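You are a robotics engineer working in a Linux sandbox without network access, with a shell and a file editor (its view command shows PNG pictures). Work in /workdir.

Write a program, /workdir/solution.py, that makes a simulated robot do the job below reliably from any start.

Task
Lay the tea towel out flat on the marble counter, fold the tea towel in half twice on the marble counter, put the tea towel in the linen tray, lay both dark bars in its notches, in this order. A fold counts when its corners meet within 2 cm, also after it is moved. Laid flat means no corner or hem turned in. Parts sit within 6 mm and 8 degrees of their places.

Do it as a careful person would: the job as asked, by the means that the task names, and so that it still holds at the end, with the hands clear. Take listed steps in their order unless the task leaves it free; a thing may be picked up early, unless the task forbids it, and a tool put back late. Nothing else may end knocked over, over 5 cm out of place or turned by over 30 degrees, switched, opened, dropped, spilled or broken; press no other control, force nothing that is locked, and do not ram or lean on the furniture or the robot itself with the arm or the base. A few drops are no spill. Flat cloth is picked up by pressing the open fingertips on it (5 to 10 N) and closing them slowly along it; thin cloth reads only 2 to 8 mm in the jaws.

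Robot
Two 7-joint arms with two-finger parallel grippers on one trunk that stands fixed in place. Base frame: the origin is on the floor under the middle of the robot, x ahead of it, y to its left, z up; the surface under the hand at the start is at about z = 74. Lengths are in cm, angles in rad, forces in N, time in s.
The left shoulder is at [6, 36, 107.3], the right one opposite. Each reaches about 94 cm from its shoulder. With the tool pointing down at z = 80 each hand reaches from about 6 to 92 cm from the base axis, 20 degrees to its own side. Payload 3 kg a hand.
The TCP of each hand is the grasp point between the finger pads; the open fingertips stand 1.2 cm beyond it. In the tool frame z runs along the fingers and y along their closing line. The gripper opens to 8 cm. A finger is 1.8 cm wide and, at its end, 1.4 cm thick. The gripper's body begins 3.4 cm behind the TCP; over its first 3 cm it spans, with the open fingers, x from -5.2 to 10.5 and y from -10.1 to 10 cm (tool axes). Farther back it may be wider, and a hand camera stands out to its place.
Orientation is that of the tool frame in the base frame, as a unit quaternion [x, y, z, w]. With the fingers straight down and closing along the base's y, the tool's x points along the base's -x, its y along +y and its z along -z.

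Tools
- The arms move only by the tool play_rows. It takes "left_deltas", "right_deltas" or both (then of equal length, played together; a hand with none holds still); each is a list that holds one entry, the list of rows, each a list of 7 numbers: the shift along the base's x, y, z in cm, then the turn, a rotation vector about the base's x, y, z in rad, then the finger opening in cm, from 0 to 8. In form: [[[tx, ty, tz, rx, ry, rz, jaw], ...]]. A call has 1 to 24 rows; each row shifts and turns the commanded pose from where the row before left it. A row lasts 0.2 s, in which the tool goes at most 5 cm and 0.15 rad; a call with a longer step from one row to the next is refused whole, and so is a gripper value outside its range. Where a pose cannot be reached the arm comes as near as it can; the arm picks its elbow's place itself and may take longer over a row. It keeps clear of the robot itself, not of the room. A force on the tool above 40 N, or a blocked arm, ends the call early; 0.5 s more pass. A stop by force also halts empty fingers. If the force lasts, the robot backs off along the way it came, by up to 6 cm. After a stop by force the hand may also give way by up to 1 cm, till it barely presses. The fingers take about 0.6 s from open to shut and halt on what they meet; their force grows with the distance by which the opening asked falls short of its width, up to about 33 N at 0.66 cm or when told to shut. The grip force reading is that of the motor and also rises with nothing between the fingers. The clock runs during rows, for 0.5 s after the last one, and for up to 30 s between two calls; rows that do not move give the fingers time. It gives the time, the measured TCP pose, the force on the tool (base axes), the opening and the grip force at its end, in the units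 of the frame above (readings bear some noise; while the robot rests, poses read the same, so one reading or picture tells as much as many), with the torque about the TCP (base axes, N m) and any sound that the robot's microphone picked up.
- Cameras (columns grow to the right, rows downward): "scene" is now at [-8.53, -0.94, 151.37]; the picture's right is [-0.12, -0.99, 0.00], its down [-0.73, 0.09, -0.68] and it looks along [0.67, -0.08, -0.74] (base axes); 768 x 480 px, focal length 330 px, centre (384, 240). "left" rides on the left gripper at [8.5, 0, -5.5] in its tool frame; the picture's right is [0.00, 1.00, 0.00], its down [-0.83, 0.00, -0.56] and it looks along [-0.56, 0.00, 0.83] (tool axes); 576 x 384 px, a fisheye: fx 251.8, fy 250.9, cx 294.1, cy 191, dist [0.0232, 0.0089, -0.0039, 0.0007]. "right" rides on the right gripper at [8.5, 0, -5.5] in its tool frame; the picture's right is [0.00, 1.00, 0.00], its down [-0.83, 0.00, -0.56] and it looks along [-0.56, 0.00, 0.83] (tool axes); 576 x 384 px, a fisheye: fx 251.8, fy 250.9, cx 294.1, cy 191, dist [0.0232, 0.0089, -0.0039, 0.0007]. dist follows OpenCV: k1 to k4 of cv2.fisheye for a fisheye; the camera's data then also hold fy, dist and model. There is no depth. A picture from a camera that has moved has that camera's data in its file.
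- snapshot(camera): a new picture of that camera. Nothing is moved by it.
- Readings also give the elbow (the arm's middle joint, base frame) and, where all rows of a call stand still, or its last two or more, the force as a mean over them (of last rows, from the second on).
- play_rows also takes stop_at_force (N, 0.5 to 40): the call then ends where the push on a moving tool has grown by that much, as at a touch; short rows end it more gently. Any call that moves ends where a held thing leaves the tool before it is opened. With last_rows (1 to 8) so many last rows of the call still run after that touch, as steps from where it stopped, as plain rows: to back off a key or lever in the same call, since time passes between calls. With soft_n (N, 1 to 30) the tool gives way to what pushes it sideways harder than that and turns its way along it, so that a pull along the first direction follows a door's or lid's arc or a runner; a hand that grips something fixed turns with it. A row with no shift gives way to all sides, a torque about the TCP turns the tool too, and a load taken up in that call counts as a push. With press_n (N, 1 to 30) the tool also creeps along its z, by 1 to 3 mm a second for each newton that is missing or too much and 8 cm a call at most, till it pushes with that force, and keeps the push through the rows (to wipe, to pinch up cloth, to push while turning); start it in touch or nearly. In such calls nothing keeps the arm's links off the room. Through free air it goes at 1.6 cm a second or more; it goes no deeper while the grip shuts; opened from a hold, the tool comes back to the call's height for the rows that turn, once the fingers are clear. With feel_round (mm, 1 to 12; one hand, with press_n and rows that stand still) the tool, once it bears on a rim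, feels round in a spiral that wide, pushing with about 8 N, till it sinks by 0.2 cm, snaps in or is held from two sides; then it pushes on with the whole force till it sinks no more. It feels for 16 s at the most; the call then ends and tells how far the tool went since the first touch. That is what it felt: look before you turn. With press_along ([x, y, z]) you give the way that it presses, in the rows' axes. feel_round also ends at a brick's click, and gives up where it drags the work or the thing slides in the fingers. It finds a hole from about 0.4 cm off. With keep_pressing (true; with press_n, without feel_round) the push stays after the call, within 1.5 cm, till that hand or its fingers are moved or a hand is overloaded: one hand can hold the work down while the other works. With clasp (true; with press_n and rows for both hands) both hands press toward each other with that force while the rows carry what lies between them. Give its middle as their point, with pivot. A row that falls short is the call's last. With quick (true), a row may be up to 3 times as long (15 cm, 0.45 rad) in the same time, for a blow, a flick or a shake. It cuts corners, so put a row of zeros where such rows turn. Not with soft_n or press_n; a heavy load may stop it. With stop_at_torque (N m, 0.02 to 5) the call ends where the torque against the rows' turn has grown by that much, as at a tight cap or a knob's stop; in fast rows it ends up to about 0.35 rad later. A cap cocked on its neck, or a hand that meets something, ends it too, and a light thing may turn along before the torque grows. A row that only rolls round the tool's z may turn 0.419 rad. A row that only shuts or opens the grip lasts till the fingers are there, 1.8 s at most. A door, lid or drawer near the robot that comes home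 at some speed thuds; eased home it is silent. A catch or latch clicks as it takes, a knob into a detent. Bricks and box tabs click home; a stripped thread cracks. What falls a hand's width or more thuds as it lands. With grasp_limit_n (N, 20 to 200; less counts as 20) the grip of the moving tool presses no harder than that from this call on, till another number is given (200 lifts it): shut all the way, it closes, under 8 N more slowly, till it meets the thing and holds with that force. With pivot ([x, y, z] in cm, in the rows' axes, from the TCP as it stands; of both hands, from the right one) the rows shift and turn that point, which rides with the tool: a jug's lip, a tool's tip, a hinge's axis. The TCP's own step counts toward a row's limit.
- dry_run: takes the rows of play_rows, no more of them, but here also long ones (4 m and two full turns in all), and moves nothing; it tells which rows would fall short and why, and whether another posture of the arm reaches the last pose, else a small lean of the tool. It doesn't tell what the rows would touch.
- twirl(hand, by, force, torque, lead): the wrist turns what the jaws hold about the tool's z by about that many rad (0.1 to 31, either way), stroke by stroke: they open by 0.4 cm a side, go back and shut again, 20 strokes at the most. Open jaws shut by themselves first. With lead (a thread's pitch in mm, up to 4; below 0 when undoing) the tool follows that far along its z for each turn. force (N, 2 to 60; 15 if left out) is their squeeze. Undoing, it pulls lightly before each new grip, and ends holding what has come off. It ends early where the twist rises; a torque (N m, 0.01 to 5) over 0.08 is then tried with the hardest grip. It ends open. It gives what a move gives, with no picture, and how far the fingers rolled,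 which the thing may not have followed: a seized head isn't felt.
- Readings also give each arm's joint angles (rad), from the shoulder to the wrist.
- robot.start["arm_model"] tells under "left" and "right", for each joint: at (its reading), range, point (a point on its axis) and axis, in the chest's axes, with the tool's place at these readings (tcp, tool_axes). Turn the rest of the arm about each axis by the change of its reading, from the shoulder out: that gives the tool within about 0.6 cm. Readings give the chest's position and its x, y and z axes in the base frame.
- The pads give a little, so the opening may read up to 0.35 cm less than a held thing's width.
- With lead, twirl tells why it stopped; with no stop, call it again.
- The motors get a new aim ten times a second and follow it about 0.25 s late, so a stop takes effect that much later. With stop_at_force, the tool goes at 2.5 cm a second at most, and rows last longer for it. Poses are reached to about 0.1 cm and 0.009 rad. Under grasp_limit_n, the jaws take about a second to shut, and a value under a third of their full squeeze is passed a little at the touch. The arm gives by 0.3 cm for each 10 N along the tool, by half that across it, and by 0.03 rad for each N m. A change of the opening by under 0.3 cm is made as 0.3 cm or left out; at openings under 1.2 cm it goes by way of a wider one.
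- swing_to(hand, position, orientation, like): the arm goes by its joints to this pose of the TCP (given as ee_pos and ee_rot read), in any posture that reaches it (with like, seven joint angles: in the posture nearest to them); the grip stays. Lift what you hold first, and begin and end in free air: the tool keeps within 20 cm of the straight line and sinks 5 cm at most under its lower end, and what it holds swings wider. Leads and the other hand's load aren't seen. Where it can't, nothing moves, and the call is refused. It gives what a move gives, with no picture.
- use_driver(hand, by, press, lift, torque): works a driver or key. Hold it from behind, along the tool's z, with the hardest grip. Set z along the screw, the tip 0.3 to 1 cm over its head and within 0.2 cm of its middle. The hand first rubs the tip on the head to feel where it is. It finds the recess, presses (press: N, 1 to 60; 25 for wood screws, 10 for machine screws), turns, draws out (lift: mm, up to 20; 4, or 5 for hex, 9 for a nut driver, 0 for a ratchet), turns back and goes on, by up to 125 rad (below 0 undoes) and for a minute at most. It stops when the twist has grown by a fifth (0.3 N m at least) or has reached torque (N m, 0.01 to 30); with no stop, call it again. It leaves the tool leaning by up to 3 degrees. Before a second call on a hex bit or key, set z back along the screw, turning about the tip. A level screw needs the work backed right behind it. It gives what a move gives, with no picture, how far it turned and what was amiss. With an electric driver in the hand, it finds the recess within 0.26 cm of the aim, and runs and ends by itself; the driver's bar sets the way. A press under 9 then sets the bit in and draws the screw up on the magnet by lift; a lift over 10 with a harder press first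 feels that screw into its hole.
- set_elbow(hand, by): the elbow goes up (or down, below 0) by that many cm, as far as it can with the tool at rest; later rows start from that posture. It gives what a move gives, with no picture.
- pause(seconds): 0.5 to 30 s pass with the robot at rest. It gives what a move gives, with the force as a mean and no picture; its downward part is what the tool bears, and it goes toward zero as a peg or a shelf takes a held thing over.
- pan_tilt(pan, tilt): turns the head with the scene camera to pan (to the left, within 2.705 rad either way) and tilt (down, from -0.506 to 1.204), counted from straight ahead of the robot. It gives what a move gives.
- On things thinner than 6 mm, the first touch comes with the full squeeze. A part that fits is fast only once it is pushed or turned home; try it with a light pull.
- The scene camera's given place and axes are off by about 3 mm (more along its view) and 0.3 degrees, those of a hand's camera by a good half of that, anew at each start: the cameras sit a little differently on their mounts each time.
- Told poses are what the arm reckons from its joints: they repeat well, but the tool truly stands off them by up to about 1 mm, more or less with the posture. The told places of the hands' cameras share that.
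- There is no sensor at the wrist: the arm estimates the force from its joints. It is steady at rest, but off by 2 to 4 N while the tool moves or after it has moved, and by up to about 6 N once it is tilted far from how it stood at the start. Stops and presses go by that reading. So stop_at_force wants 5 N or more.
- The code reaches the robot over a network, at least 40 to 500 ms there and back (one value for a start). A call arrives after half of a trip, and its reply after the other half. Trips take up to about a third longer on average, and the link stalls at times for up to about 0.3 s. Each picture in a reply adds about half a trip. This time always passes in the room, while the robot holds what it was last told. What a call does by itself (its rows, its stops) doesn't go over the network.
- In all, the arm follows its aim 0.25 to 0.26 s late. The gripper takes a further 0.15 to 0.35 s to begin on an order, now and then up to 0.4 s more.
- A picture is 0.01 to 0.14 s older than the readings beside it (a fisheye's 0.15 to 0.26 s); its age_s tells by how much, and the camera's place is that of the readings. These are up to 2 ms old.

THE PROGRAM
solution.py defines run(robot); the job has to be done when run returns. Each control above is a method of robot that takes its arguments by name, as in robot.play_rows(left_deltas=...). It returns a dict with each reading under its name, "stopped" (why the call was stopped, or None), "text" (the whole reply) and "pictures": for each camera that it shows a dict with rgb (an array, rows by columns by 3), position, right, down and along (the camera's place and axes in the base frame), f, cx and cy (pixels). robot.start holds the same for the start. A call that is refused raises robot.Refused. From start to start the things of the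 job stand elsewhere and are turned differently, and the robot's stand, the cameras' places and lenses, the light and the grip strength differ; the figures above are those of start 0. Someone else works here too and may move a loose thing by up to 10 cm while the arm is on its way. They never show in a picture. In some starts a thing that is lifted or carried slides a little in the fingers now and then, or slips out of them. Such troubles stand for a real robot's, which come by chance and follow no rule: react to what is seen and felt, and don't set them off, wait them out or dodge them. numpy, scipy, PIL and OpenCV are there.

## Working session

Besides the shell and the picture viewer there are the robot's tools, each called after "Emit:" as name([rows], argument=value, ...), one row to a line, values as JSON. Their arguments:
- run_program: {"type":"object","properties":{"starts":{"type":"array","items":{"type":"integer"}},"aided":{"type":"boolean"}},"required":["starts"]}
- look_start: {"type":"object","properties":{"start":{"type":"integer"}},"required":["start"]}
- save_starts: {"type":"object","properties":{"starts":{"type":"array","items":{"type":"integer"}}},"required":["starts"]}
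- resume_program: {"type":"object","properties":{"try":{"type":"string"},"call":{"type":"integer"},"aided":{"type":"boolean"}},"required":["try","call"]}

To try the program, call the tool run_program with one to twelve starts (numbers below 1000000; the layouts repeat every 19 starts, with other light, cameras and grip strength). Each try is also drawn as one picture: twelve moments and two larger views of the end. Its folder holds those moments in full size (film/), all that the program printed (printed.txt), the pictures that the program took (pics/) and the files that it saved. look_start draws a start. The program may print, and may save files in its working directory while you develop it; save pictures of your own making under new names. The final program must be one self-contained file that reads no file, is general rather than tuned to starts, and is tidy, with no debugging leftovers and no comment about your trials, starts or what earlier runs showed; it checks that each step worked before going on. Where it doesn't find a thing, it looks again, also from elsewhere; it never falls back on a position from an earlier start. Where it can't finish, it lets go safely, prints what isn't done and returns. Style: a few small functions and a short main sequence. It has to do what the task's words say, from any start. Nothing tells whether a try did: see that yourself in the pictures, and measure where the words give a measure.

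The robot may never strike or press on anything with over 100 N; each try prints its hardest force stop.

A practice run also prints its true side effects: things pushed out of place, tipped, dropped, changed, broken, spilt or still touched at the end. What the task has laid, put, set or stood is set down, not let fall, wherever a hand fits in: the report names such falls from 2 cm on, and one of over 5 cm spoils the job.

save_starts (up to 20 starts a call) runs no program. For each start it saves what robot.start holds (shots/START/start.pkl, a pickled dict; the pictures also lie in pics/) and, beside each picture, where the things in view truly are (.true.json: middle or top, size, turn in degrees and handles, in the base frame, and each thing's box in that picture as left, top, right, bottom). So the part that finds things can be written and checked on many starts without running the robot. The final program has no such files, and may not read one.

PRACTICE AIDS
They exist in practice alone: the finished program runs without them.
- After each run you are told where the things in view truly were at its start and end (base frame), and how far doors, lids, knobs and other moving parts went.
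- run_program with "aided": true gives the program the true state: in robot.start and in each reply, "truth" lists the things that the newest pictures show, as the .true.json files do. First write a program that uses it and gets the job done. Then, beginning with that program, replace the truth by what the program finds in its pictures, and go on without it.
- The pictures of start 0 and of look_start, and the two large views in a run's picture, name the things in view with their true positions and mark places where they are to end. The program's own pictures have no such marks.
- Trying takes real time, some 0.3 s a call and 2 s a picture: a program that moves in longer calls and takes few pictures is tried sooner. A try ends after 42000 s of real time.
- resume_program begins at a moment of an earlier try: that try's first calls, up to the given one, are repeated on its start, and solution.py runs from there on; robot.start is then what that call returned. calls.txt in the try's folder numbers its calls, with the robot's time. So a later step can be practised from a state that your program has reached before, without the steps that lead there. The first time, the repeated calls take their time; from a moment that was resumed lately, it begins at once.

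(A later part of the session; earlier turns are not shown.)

```bash
cd /workdir; cat src/p4_towel.py
```

```text
# ---------------------------------------------------------------- finding the way about

Site = namedtuple("Site", "front left back lane")


def first_sight(arms):
    for tilt in (0.85, 0.7, 1.0, 0.85):
        counter = find_counter(arms.look("scene"))
        if counter:
            return counter
        arms.robot.pan_tilt(pan=0, tilt=tilt)
    raise Trouble("the marble counter does not show")


def look_with_both(arms, x, y, z):
    arms.move(left=[pose((x, y + 22), z, 0)], right=[pose((x, y - 22), z, 0)])
    arms.rest(0.5)
    return [arms.look(hand) for hand in HANDS]


def survey(arms):
    """The marble's edges, how far back it is free, and the y of the middle of the towel's place."""
    rough = first_sight(arms)
    fronts = [seen.front for seen in map(find_counter, look_with_both(arms, rough.front + 11, rough.left - 50, 107))
              if seen and abs(seen.front - rough.front - 1.5) < 2.5]
    counter = Counter(max(fronts, default=rough.front + 1.5) + 0.25, rough.left)
    card = find_card(look_with_both(arms, counter.front + 23, counter.left - 46, 116), counter)
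    lane = np.clip(counter.left - 34, 8, 21)
    back = min([counter.front + 45] + [x for x, y in card if y > lane - 24])
    return Site(*counter, max(back, counter.front + 30), lane)


def parked(site, hand):
    return pose((site.front + 10, site.lane + {"left": 26, "right": -44}[hand]), 104, 0)


def see_cloth(arms, site, hand, z=TOP + 0.1):
    cloth = Cloth(arms.look(hand), site, z)
    if cloth.mask.sum() < 60 * cloth.res ** 2:
        raise Trouble("the towel does not show")
    return cloth


def view(arms, site, hand, at, height, z=TOP + 0.1):
    """The towel at the level z, as one hand's camera sees it from over a place."""
    arms.jaw[hand] = 1.5
    arms.move(**{hand: [pose((max(at[0], NEAREST), at[1]), height, 0)]})
    return see_cloth(arms, site, hand, z)


def overview(arms, site):
    """The towel as seen from over its place, or else from over the tray."""
    arms.move(right=[parked(site, "right")])
    with suppress(Trouble):
        cloth = view(arms, site, "left", (site.front + 12, site.lane + 2), 107)
        if cloth.points(cloth.mask)[:, 1].mean() > site.lane - 28:
            return cloth
    arms.move(left=[parked(site, "left")])
    return view(arms, site, "right", (site.front + 12, site.lane - 44), 107)


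def abreast(y, span, *points):
    """Paths for both hands, facing each other, through points (x, z) or (x, z, tilt of the fingers toward the robot)."""
    return {hand: [pose((x, y + side * span / 2), z, -90 * side, side * sum(tilt)) for x, z, *tilt in points]
            for hand, side in zip(HANDS, (1, -1))}


def put_down(arms, site):
    """Lower what cloth the hands hold on to the counter, and take them clear."""
    apart = arms.at("left") - arms.at("right")
    if np.linalg.norm(apart) < 22:
        arms.grip(4, "left")
        arms.shift(left=[*14 * unit(apart[:2]), 3])
    laden = {hand: arms.aloft(hand, 88) for hand in HANDS
             if arms.holds(hand) and (arms.at(hand)[2] > 82 or arms.at(hand)[0] < site.front)}
    idle = [hand for hand in HANDS if hand not in laden]
    if idle:
        with suppress(Trouble):
            arms.release(4, *idle)
            arms.move(**{hand: [parked(site, hand)] for hand in idle})
    if laden:
        shift = site.lane - np.mean([start[1] for start in laden.values()])
        with suppress(Trouble):
            arms.move(step=3, **{hand: [start] + [pose((site.front + 14, start[1] + shift), z, start[3]) for z in (start[2], 81)]
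                                 for hand, start in laden.items()})
        with suppress(Trouble):
            arms.release(4, *laden)


# ---------------------------------------------------------------- spreading the towel

def long_edge(corner):
    """The point of the long hem that is pinched to hold a corner."""
    across = left_of(corner.long)
    return Edge(corner.at + INSET * corner.long, corner.long, across * np.sign(across @ corner.short))


def handed(corner, hand):
    """The corner with that hem taken as its long one which the hand would hold at the front of the flat towel."""
    if (left_of(corner.long) @ corner.short > 0) == (hand == "left"):
        return corner
    return corner._replace(long=corner.short, short=corner.long)


def can_pinch(site, hand, corner):
    spot = over(hand, long_edge(handed(corner, hand)), TOUCH)
    return (reach(hand, spot) < 80 and abs(spot[3] - MID_YAW[hand]) < 155
            and site.front - 1.5 < spot[0] < site.back - 9)


def draw_in(arms, site, hand, corner):
    """Slide a corner inward if it lies too near the shoulder, or so near the counter's edge that a finger would miss the top."""
    edge = long_edge(corner)
    lack = site.front + 0.3 - (edge.at - 2 * edge.inward)[0]
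    slide = (lack + 1.5) * way(0) * (lack > 0)
    while reach(hand, edge.at + slide) < CRAMPED:
        slide += 2 * way(-50 * np.sign(SHOULDER[hand][1]))
    if slide.any():
        x, y = corner.at + 5 * unit(corner.long + corner.short)
        at = np.array([max(x, site.front + 2), y])
        arms.stroke(PUSH, 0, **{hand: (pose(at, TOUCH, 0), pose(at + slide, TOUCH, 0))})
    return corner._replace(at=corner.at + slide)


def pinch_corners(arms, site, **corners):
    """Hover over the corners and pinch them if they lie open in a close picture; tell whether they did."""
    corners = {hand: draw_in(arms, site, hand, handed(corner, hand)) for hand, corner in corners.items()}
    arms.jaw.update(dict.fromkeys(corners, 6))
    arms.move(**{hand: [over(hand, long_edge(corner), z) for z in (max(arms.at(hand)[2] - 8, 88), 87)]
                 for hand, corner in corners.items()})
    edges = {}
    for hand, corner in corners.items():
        again = [handed(c, hand) for c in find_corners(Cloth(arms.look(hand), site), CLEAR)]
        again = [c for c in again if np.linalg.norm(c.at - corner.at) < 4 and c.long @ corner.long > 0.7]
        if not again:
            return False
        edges[hand] = long_edge(again[0])
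    arms.pinch(4.8, **edges)
    return True


def pinch_tip(arms, hand, cloth, outward):
    """Pinch the part of the towel that stands out farthest in a direction."""
    along = way(MID_YAW[hand] + (heading(outward) - MID_YAW[hand]) % 180 - 90)
    edge = Edge(tip_of(cloth, outward)[0], along, -outward)
    arms.move(**{hand: [over(hand, edge, max(arms.at(hand)[2] - 8, 92))]})
    arms.pinch(5.4, **{hand: edge})


def pinch_flap(arms, site, cloth):
    """Pinch one of the narrowest tips of the towel's outline with the left hand."""
    tips = [(outward, *tip_of(cloth, outward)) for outward in map(way, range(0, 360, 15))]
    tips = [(area * np.random.uniform(1, 1.5), outward) for outward, (x, y), area in tips
            if site.front + 1 - 2 * outward[0] < x < site.back - 9 and site.lane - 24 < y < site.left - 3]
    if not tips:
        return fetch_towel(arms, site, cloth)
    pinch_tip(arms, "left", cloth, min(tips, key=lambda tip: tip[0])[1])


def fetch_towel(arms, site, cloth):
    """Pinch a towel that has strayed from its place anywhere, to bring it back."""
    points = cloth.points(~cloth.grown(~cloth.mask, 3) & (cloth.x > site.front + 1))
    if not len(points):
        raise Trouble("the towel is out of reach")
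    at = points[np.argmin(np.linalg.norm(points - points.mean(0) - np.random.normal(0, 2, 2), axis=1))]
    hand = "left" if at[1] > site.lane - 20 else "right"
    arms.move(**{other: [pose((max(at[0], NEAREST), at[1]), 100, 0) if other == hand else parked(site, other)] for other in HANDS})
    arms.pinch(6, **{hand: Edge(at, way(0), np.zeros(2))})
    arms.rise(hand, z=122)
    raise Trouble("the towel has to come back to its place")


def trail(arms, site, path):
    """Hang the towel from the left hand and draw it along the counter, so that its lowest corner trails behind.

    The path holds points (y, z), with y counted from where it ends. The towel hangs free at the second one.
    """
    x, end = site.front + 13, min(site.left - 4, site.lane + 28)
    spots = [pose((x, end + y), z, -90) for y, z in path]
    arms.move(left=[pose((x, arms.at("left")[1]), 104, arms.here("left")[3]), *spots[:2]], right=[parked(site, "right")] * 3)
    arms.rest(1)
    arms.move(step=3, left=spots[2:])


def pinch_tail(arms, site):
    """Trail the towel, lower down if it hangs short, and pinch its end with the right hand."""
    for path in (((-39, 138), (-54, 136), (-50, 132), (-21, 122), (0, 101)),
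                 ((-25, 118), (-40, 114), (-37, 107), (-18, 94), (0, 80))):
        trail(arms, site, path)
        head = arms.at("left")[1]
        cloth = view(arms, site, "right", (site.front + 11, head - 42), 102)
        if head - tip_of(cloth, way(-90))[0][1] > 22:
            return pinch_tip(arms, "right", cloth, way(-90))
    raise Trouble("the towel does not trail")


def lay_diagonal(arms, site):
    """Stretch the towel, held by opposite corners, and lay it as a triangle whose free corners point at the robot."""
    y, span = min(site.lane + 29, site.left - 5) - 25, np.clip(np.linalg.norm(arms.at("left") - arms.at("right")), 27.5, 46)
    near, far = max(site.front - 3, NEAREST - 2), min(site.front + 30, site.back - 7)
    arms.rise("right", z=82)
    arms.move(**abreast(y, span, (site.front + 10, 108), (near, 106)))
    arms.feel(8, **abreast(y, 51, (near, 106)))
    span = arms.at("left")[1] - arms.at("right")[1] - 2
    arms.move(step=2.5, **abreast(y, span, (near, 100), (near + 7, 96), (far, 84)))
    arms.release(4, "right")


def pinch_mate(arms, site):
    """Pinch the triangle's free corner that shares a long hem with the one in the left hand, if it lies on top."""
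    held = arms.at("left")[:2]
    cloth = view(arms, site, "right", (site.front + 9, held[1] - 36), 101)
    for corner in (handed(c, "right") for c in find_corners(cloth, CLEAR)):
        hem = held - corner.at
        if (SHORT + 0.5 < np.linalg.norm(hem) < LONG + 1 and hem[0] > 7 and unit(hem) @ corner.long > 0.8
                and can_pinch(site, "right", corner) and lies_on_top(cloth, corner)):
            return pinch_corners(arms, site, right=corner)
    return False


def lay_flat(arms, site):
    """Hang the towel by its long hem and lay it down toward the robot."""
    arms.rise(*HANDS, z=84)
    arms.move(**abreast(site.lane, 35, (site.front + 14, 115)))
    arms.feel(10, **abreast(site.lane, SPAN, (site.front + 14, 115)))
    span = arms.at("left")[1] - arms.at("right")[1]
    if span < 38:
        raise Trouble("the hands hold no long hem")
    x = np.clip(site.back + 2.5, site.front + 37.5, site.front + 42)
    arms.move(step=3, **abreast(site.lane, span, (x, 113, -10), (x, 110.5, -10)))
    arms.rest(1.5)
    arms.move(step=3.5, **abreast(site.lane, span, (x - 8, 105.5, -10), (x - 33.5, 79.8),
                                  (min(x - 33.5, front_line(site) + 4), 79.8)))
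    arms.release(5, *HANDS)


def front_line(site):
    """The x at which the spread towel's near hem belongs: behind the counter's edge if there is room for that."""
    return np.clip(site.back - SHORT - 0.5, site.front - 2.5, site.front + 1.5)


def slide_sheet(arms, site, points, x):
    """Press on the spread towel at two points and slide them till they lie abreast at x."""
    goals = np.c_[[x, x], site.lane + np.array([0.5, -0.5]) * np.linalg.norm(points[0] - points[1])]
    arms.stroke(PUSH, 8, **{hand: (pose(at, TOUCH, 0), pose(goal, TOUCH, 0)) for hand, at, goal in zip(HANDS, points, goals)})


def smooth(arms, site, sheet):
    """Slide the towel till its near hem hangs over the counter's edge and falls open, and draw it back."""
    slide_sheet(arms, site, sheet.at([14, -14], [-8.5] * 2), site.front + 2)
    depth = min(30, site.back - 5 - front_line(site))
    slide_sheet(arms, site, np.array([(site.front - 7 + depth, site.lane + y) for y in (14, -14)]), front_line(site) + depth)


def square_up(arms, site, sheet):
    """Slide the spread towel on to its place."""
    depth = 9 if sheet_corners(sheet)[:2, 0].mean() > front_line(site) + 2 else min(28, site.back - 6 - front_line(site))
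    slide_sheet(arms, site, sheet.at([14, -14], [depth - SHORT / 2] * 2), front_line(site) + depth + 0.5)


def unskew(arms, site, sheet, by):
    """Stretch the spread towel's shorter diagonal, so that its far hem goes so far to the left."""
    depth = min(SHORT - 4, site.back - 6 - sheet_corners(sheet)[:2, 0].mean())
    left, right = sheet.at([LONG / 2 - 4, 4 - LONG / 2], np.array([depth, 4])[::1 if by > 0 else -1] - SHORT / 2)
    pull = (0.5 + 0.5 * abs(by)) * unit(left - right)
    arms.stroke(PUSH, 0, left=(pose(left, TOUCH, 0), pose(left + pull, TOUCH, 0)),
                right=(pose(right, TOUCH, 0), pose(right - pull, TOUCH, 0)))


def spread_by_hem(arms, site, cloth, sheet):
    """Lay a nearly flat towel down anew by its two near corners, if they lie open."""
    corners = find_corners(cloth, CLEAR + 0.03)
    hem = {hand: c for hand, at in zip(HANDS, sheet_corners(sheet)) for c in corners
           if np.linalg.norm(c.at - at) < 2 and can_pinch(site, hand, c)}
    if len(hem) < 2 or not pinch_corners(arms, site, **hem):
        return False
    lay_flat(arms, site)
    return True


def spread_by_corner(arms, site, cloth):
    """From one corner, get the one opposite, then the other end of its long hem, and lay the towel down.

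    Where a corner does not show, the towel is left stretched out, which brings others to light.
    """
    corners = [c for c in find_corners(cloth, CLEAR + 0.02) if can_pinch(site, "left", c) and c.at[1] > site.lane - 20]
    corners.sort(key=lambda c: c.misfit + 0.02 * (handed(c, "left") is not c) + 0.002 * (c.at[0] - c.at[1]))
    arms.move(right=[arms.aloft("right", 95), parked(site, "right")])
    by_corner = any(pinch_corners(arms, site, left=corner) for corner in corners[:3])
    if not by_corner:
        pinch_flap(arms, site, overview(arms, site))
    pinch_tail(arms, site)
    lay_diagonal(arms, site)
    if by_corner and pinch_mate(arms, site):
        lay_flat(arms, site)
    else:
        arms.release(4, "left")


def in_place(site, sheet):
    near = sheet_corners(sheet)[:2]
    behind = near[:, 0] - front_line(site)
    return -1.8 < behind.min() and behind.max() < 7 and np.ptp(behind) < 5 and abs(near[:, 1].mean() - site.lane) < 6


def spread(arms, site):
    """Lay the towel out flat, and give how it lies."""
    remedies = 0
    for done in arms.attempts(ROUNDS):
        cloth, sheet = overview(arms, site), None
        with suppress(Trouble):
            sheet = fit_sheet(cloth, site)
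        try:
            if not sheet or sheet.misfit > 0.11 or remedies > 3:
                remedies = 0
                spread_by_corner(arms, site, cloth)
            elif unevenness(sheet) > 1 + min(0.08 * done, 0.5):
                remedies += 1
                if remedies % 2 or not spread_by_hem(arms, site, cloth, sheet):
                    smooth(arms, site, sheet)
            elif not in_place(site, sheet):
                square_up(arms, site, sheet)
            elif abs(skew(sheet) - SKEW) > 0.5 + 0.05 * done:
                unskew(arms, site, sheet, SKEW - skew(sheet))
            else:
                return sheet
        except Trouble as trouble:
            print("Spreading the towel again:", trouble)
            put_down(arms, site)
    raise Trouble("the towel is not laid flat")
```

```bash
cd /workdir; cat src/p5_fold.py src/p6_bars.py
```

```text
# ---------------------------------------------------------------- folding

def see_pack(arms, site, hand, at, inward, z=TOP + 0.7):
    """A plan of the twice folded towel and its corners, as seen looking inward from its short open end."""
    cloth = view(arms, site, hand, at, z + 24, z)
    return cloth, check_size(in_order(outline(cloth, site.front + 0.9), inward), SHORT / 2, LONG / 2, 2.5)


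def fold_once(arms, site, sheet):
    """Lift the towel by the middles of its short hems and lay it down doubled, with its open side to the robot.

    Its hems come up over the counter's edge, which keeps their corners from turning under.
    """
    edges = {}
    for hand, side in zip(HANDS, (1, -1)):
        at, behind = sheet.at([side * (LONG / 2 - 2.5)] * 2, [0, 4])
        edges[hand] = Edge(at, -side * left_of(unit(behind - at)), np.zeros(2))
    arms.jaw.update(left=4.8, right=4.8)
    arms.move(**{hand: [over(hand, edge, 92)] for hand, edge in edges.items()})
    arms.pinch(4.8, **edges)
    left, right = arms.at("left"), arms.at("right")
    span, edge, x = np.linalg.norm(left - right), site.front, site.front + 20.5
    arms.move(step=3, **abreast(site.lane, span, ((left[0] + right[0]) / 2, 94), (edge - 4, 94)))
    arms.rest(1)
    arms.move(step=2.5, **abreast(site.lane, span, (edge - 4, 89.5), (edge + 3, 89.5), (edge + 10, 87, 10),
                                  (x - 6, 81, 25), (x - 3.5, 77.7, 25), (x, 77.6, 25)))


def fold_again(arms, site):
    """Let go of the fold's right end and swing its left end round on to it."""
    left, right = arms.at("left")[:2], arms.at("right")[:2]
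    middle, half = (left + right) / 2, np.linalg.norm(left - right) / 2
    arms.release(6, "right")
    arms.move(right=[parked(site, "right")])
    arc = ((0, 0.975, 5, 10), (25, 0.9, 8, 2), (60, 0.85, 10, 0), (110, 0.85, 10, -4), (140, 0.9, 8, -14),
           (160, 0.965, 5.5, -21), (180, 1, 3.8, -25))
    arms.move(step=2.5, left=[pose(middle + share * half * way(90 + turn), TOP + height, turn - 90, lean)
                              for turn, share, height, lean in arc])
    arms.release(6, "left")


def brush(arms, quad):
    """Brush a wave out of the top layer, from the fold toward the open corner, without bearing on it."""
    inward = lengthwise(quad)
    at = lambda way_on, z: pose(quad[3] - 4.5 * left_of(inward) - way_on * inward, z, heading(-inward))
    arms.jaw["left"] = 4
    arms.move(left=[at(4, 82)])
    arms.move(step=1, left=[at(4, TOP + 2.1), at(LONG / 2 + 2, TOP + 2.1)])
    arms.rise("left")


def check_folded(arms, site):
    """Make sure that the top layer covers the others evenly, and give the folded towel's corners."""
    for _ in range(3):
        cloth, quad = see_pack(arms, site, "left", (site.front + 12, site.lane - 11), way(90))
        top = fit_pack(cloth, quad)
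        log("   pack", R(top.at(LONG / 2, SHORT / 2) - quad[0]), R(top.at(LONG / 2, 0) - quad[1]))
        if top.misfit < 0.05 and np.linalg.norm(top.at(LONG / 2, SHORT / 2) - quad[0]) < 1.7:
            return quad
        brush(arms, quad)
    raise Trouble("the corners do not meet")


# ---------------------------------------------------------------- into the tray

def see_tray(arms, site, looks=0):
    """The tray's pose and the picture that shows it, from other places after many looks."""
    arms.jaw["right"] = 8
    for x, y in np.roll([(11, -86), (11, -78), (11, -94), (20, -86)], -max(looks - 4, 0), 0):
        arms.move(right=[pose((site.front + x, site.left + y), 106, 0)])
        pic = arms.look("right")
        for tray in find_boxes(pic, site, TRAY_BOX):
            return tray, pic
    raise Trouble("the tray does not show")


def slide_to_edge(arms, site, quad):
    """Turn and slide the folded towel till its four corners stand out over the counter's edge; give their y."""
    goal = np.array([site.front - OVERHANG - 0.3, site.lane - 9])
    for slack in (0.6, 0.6, 0.7, 0.9):
        corner, inward = quad[0], unit(quad[2] - quad[0])
        turn = heading(inward) / 2
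        if abs(corner[0] - site.front + OVERHANG) < slack and abs(turn) < 7 * slack:
            return corner[1]
        arms.stroke(8, 8, left=(pose(corner + 12 * inward, TOUCH, turn), pose(goal + 12 * way(0), TOUCH, -turn)))
        _, quad = see_pack(arms, site, "left", goal + 14 * way(0), way(DIAGONAL))
    raise Trouble("the towel does not slide to the edge")


def scoop_pose(site, y, back, down, width):
    """The pose with the lower fingertip so far back and down from the counter's edge, and the upper one over the cloth.

    The hand lies as flat as the trunk lets it.
    """
    lean = np.clip(3.5 * (site.front - max(back, 1.9) - 18), 25, 65)
    fingers, upward = way(lean - 90), way(lean)
    tip = np.array([site.front - back, TOP - min(down, max(width * upward[1] - 2.1, 0.3))])
    x, z = tip - 1.2 * fingers + width / 2 * upward
    return pose((x, y), z, 90, lean)


def take_corners(arms, site, y):
    """Scoop the overhanging corners up with the lower finger, grip them by their faces and lift the towel."""
    scoop = np.array([(1.0, 4.4, 8), (1.1, 3.4, 7), (1.5, 2.3, 6), (1.9, 1.3, 5), (1.9, 0.5, 4),
                      (1.2, 0.3, 3.4), (0.6, 0.2, 2.8), (0.6, 0, 2), (0.6, -0.1, 1.4)])
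    entry, path = scoop_pose(site, y, 4.5, 4.4, 8), [scoop_pose(site, y, *row) for row in scoop]
    at = lambda x, z, lean: pose((site.front + x, y), z, 90, lean)
    arms.jaw["right"] = 8
    arms.move(left=[parked(site, "left")] * 2, right=[at(8, 94, 0), raised(entry, 82)])
    arms.move(step=2, right=[entry, path[0]])
    arms.play({"right": np.c_[np.diff(path, axis=0)[:, :3], np.zeros((len(path) - 1, 3)), scoop[1:, 2]]})
    arms.grip(0, "right")
    if arms.opening("right") < 0.3:
        arms.grip(4, "right")
        arms.move(step=2, right=[raised(entry, 82)])
        raise Trouble("the grip missed the corners")
    arms.move(step=2.5, right=[at(0, 81, path[0][4] - 10), at(5, 93, 20), at(14, 104, 0)])


def put_in_tray(arms, site, pack):
    """Lift the folded towel by its corners and lay it down along its diagonal, into a near corner of the tray."""
    y = slide_to_edge(arms, site, pack)
    tray, _ = see_tray(arms, site)
    take_corners(arms, site, y)
    toward = tray.angle - DIAGONAL
    at = lambda distance, z, lean=0: pose(tray.at + (distance - 14.5) * way(toward), z, toward + 90, lean)
    first, *path, last = LANDING
    arms.move(step=3, right=[at(*first)])
    arms.rest(1)
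    arms.move(step=2, right=[at(*point) for point in path])
    arms.feel(10, right=[at(*last)])
    arms.release(4, "right")


def check_stowed(arms, site):
    """Make sure that the towel lies neatly folded in the tray."""
    tray, _ = see_tray(arms, site)
    cloth, quad = see_pack(arms, site, "right", tray.at - (2, 0), way(tray.angle), TOP + 1.5)
    if np.linalg.norm(quad.mean(0) - tray.at) > 3.5 or fit_pack(cloth, quad).misfit > 0.09:
        raise Trouble("the towel does not lie neatly in the tray")


def stow_towel(arms, site):
    """Spread the towel, fold it twice and put it in the tray, starting over where a step goes wrong."""
    for _ in arms.attempts(TRIES):
        try:
            fold_once(arms, site, spread(arms, site))
            fold_again(arms, site)
            put_in_tray(arms, site, check_folded(arms, site))
            return check_stowed(arms, site)
        except Trouble as trouble:
            print("Starting over with the towel:", trouble)
            put_down(arms, site)
    raise Trouble("the towel is not folded and in the tray, and no bar is laid")


# ---------------------------------------------------------------- the bars

def over_bar(bar, z):
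    return pose(bar.at, z, bar.angle)


def take_bar(arms, bar, bottom):
    """Look at a bar again from close by, grip it by its middle and lift it; give where it lay."""
    arms.jaw["right"] = 3.1
    if bottom == TOP:
        arms.move(right=[pose(bar.at + 4 * way(bar.angle - 90), 88, bar.angle - 90)])
        bar = fit_box(arms.look("right"), bar_box(bottom), bar)
        if not bar:
            raise Trouble("the bar is no longer where it was")
    spot = over_bar(bar, bottom + GRIP_HEIGHT)
    arms.move(right=[raised(spot, 86), raised(spot, max(79.5, spot[2] + 3))])
    if arms.feel(10, right=[spot]) and arms.at("right")[2] > spot[2] + 0.6:
        raise Trouble("something is in the fingers' way")
    arms.grip(0, "right")
    if abs(arms.opening("right") - BAR[1]) > 0.4:
        raise Trouble("the grip missed the bar")
    arms.move(step=2.5, right=[raised(spot, spot[2] + 6)])
    return bar


def seat_bar(arms, line):
    """Lower the held bar into a pair of notches, feeling for them where it comes down on the rim."""
    seated, clear = NOTCH_FLOOR + GRIP_HEIGHT, RIM + GRIP_HEIGHT + 1.2
    wiggle = [[*way(line.angle + 90) * 0.15 * x, 0, 0, 0, 0.02 * turn, 0]
              for x, turn in ((1, 0), (-2, 0), (1, 0), (0, 1), (0, -1), (0, -1), (0, 1))]
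    for miss in (0, 0.35, -0.35, 0.7, -0.7, 0):
        spot = over_bar(line._replace(at=line.at + miss * way(line.angle - 90)), clear)
        height = max(clear, arms.at("right")[2])
        arms.move(step=3, right=[arms.here("right", height), raised(spot, height), spot])
        if not arms.feel(6, right=[raised(spot, seated - 0.8)]):
            break
        if arms.at("right")[2] > seated + 0.35:
            arms.press(5, right=wiggle)
        if arms.at("right")[2] < seated + 0.35:
            return
    raise Trouble("the bar does not find the notches")


def move_bar(arms, bar, bottom, line):
    """Bring a bar into a pair of notches, or else set it back down."""
    try:
        bar = take_bar(arms, bar, bottom)
        seat_bar(arms, line)
    except Trouble as trouble:
        print("Laying a bar again:", trouble)
        if arms.holds("right"):
            with suppress(Trouble):
                arms.move(step=3, right=[arms.here("right", 82), over_bar(bar, 82)])
                arms.feel(6, right=[over_bar(bar, bottom + GRIP_HEIGHT - 0.5)])
    arms.release(3.1, "right")


def fetch_bar(arms, site, pic, tray, line):
    """Bring a bar that lies in no notch toward the given ones: one that fell into the tray, or the nearest loose one."""
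    filled = [notches for notches in notch_lines(tray) if bar_lies_in(pic, notches)]
    for bar in find_boxes(pic, site, bar_box(NOTCH_FLOOR)):
        if outside(bar.at, tray, TRAY) < 0 and all(np.linalg.norm(bar.at - notches.at) > 3 for notches in filled):
            return move_bar(arms, bar, NOTCH_FLOOR - 0.3, line)
    loose = [bar for bar in find_boxes(pic, site, bar_box(TOP)) if outside(bar.at, tray, TRAY) > 0
             and all(abs((bar.at - notches.at) @ way(tray.angle)) > 5 for notches in filled)]
    if not loose:
        raise Trouble("a bar does not show")
    bar, *others = sorted(loose, key=lambda bar: bar.at[0])
    if outside(bar.at, tray, TRAY) < 3.9 or any(outside(bar.at, other, BAR) < 3 for other in others):
        return arms.stroke(5, 8, right=[pose(bar.at + (0, y), TOUCH + BAR[1], bar.angle - 90) for y in (0, 19)])
    return move_bar(arms, bar, TOP, line)


def sits_well(arms, line):
    """Look at a bar in its notches from close by, and shift it if it is off their middle."""
    arms.move(right=[pose(line.at + 3 * way(line.angle - 90), 90, line.angle - 90)])
    shift = bar_shift(arms.look("right"), line)
    if abs(shift) > 1.3:
        shift *= 0.65  # one end has sunk into the tray, which makes the shift look larger
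    if abs(shift) > 0.45:
        move_bar(arms, line._replace(at=line.at + shift * way(line.angle)), NOTCH_FLOOR, line)
    return abs(shift) <= 0.45


def lay_bars(arms, site):
    """Lay a bar in each pair of notches, looking after each one."""
    for done in range(2 * ROUNDS):
        tray, pic = see_tray(arms, site, done)
        empty = [line for line in notch_lines(tray) if not bar_lies_in(pic, line)]
        try:
            if empty:
                fetch_bar(arms, site, pic, tray, empty[0])
            elif all(sits_well(arms, line) for line in notch_lines(tray)):
                return
        except Trouble as trouble:
            print("Looking at the bars again:", trouble)
    raise Trouble("the bars are not both in their notches")


def run(robot):
    arms = Arms(robot)
    try:
        site = survey(arms)
        stow_towel(arms, site)
        lay_bars(arms, site)
        print("The towel lies folded in the tray, under both bars.")
    except Trouble as trouble:
        print("Not done:", trouble)
        with suppress(Trouble):
            arms.release(4, *HANDS)
```

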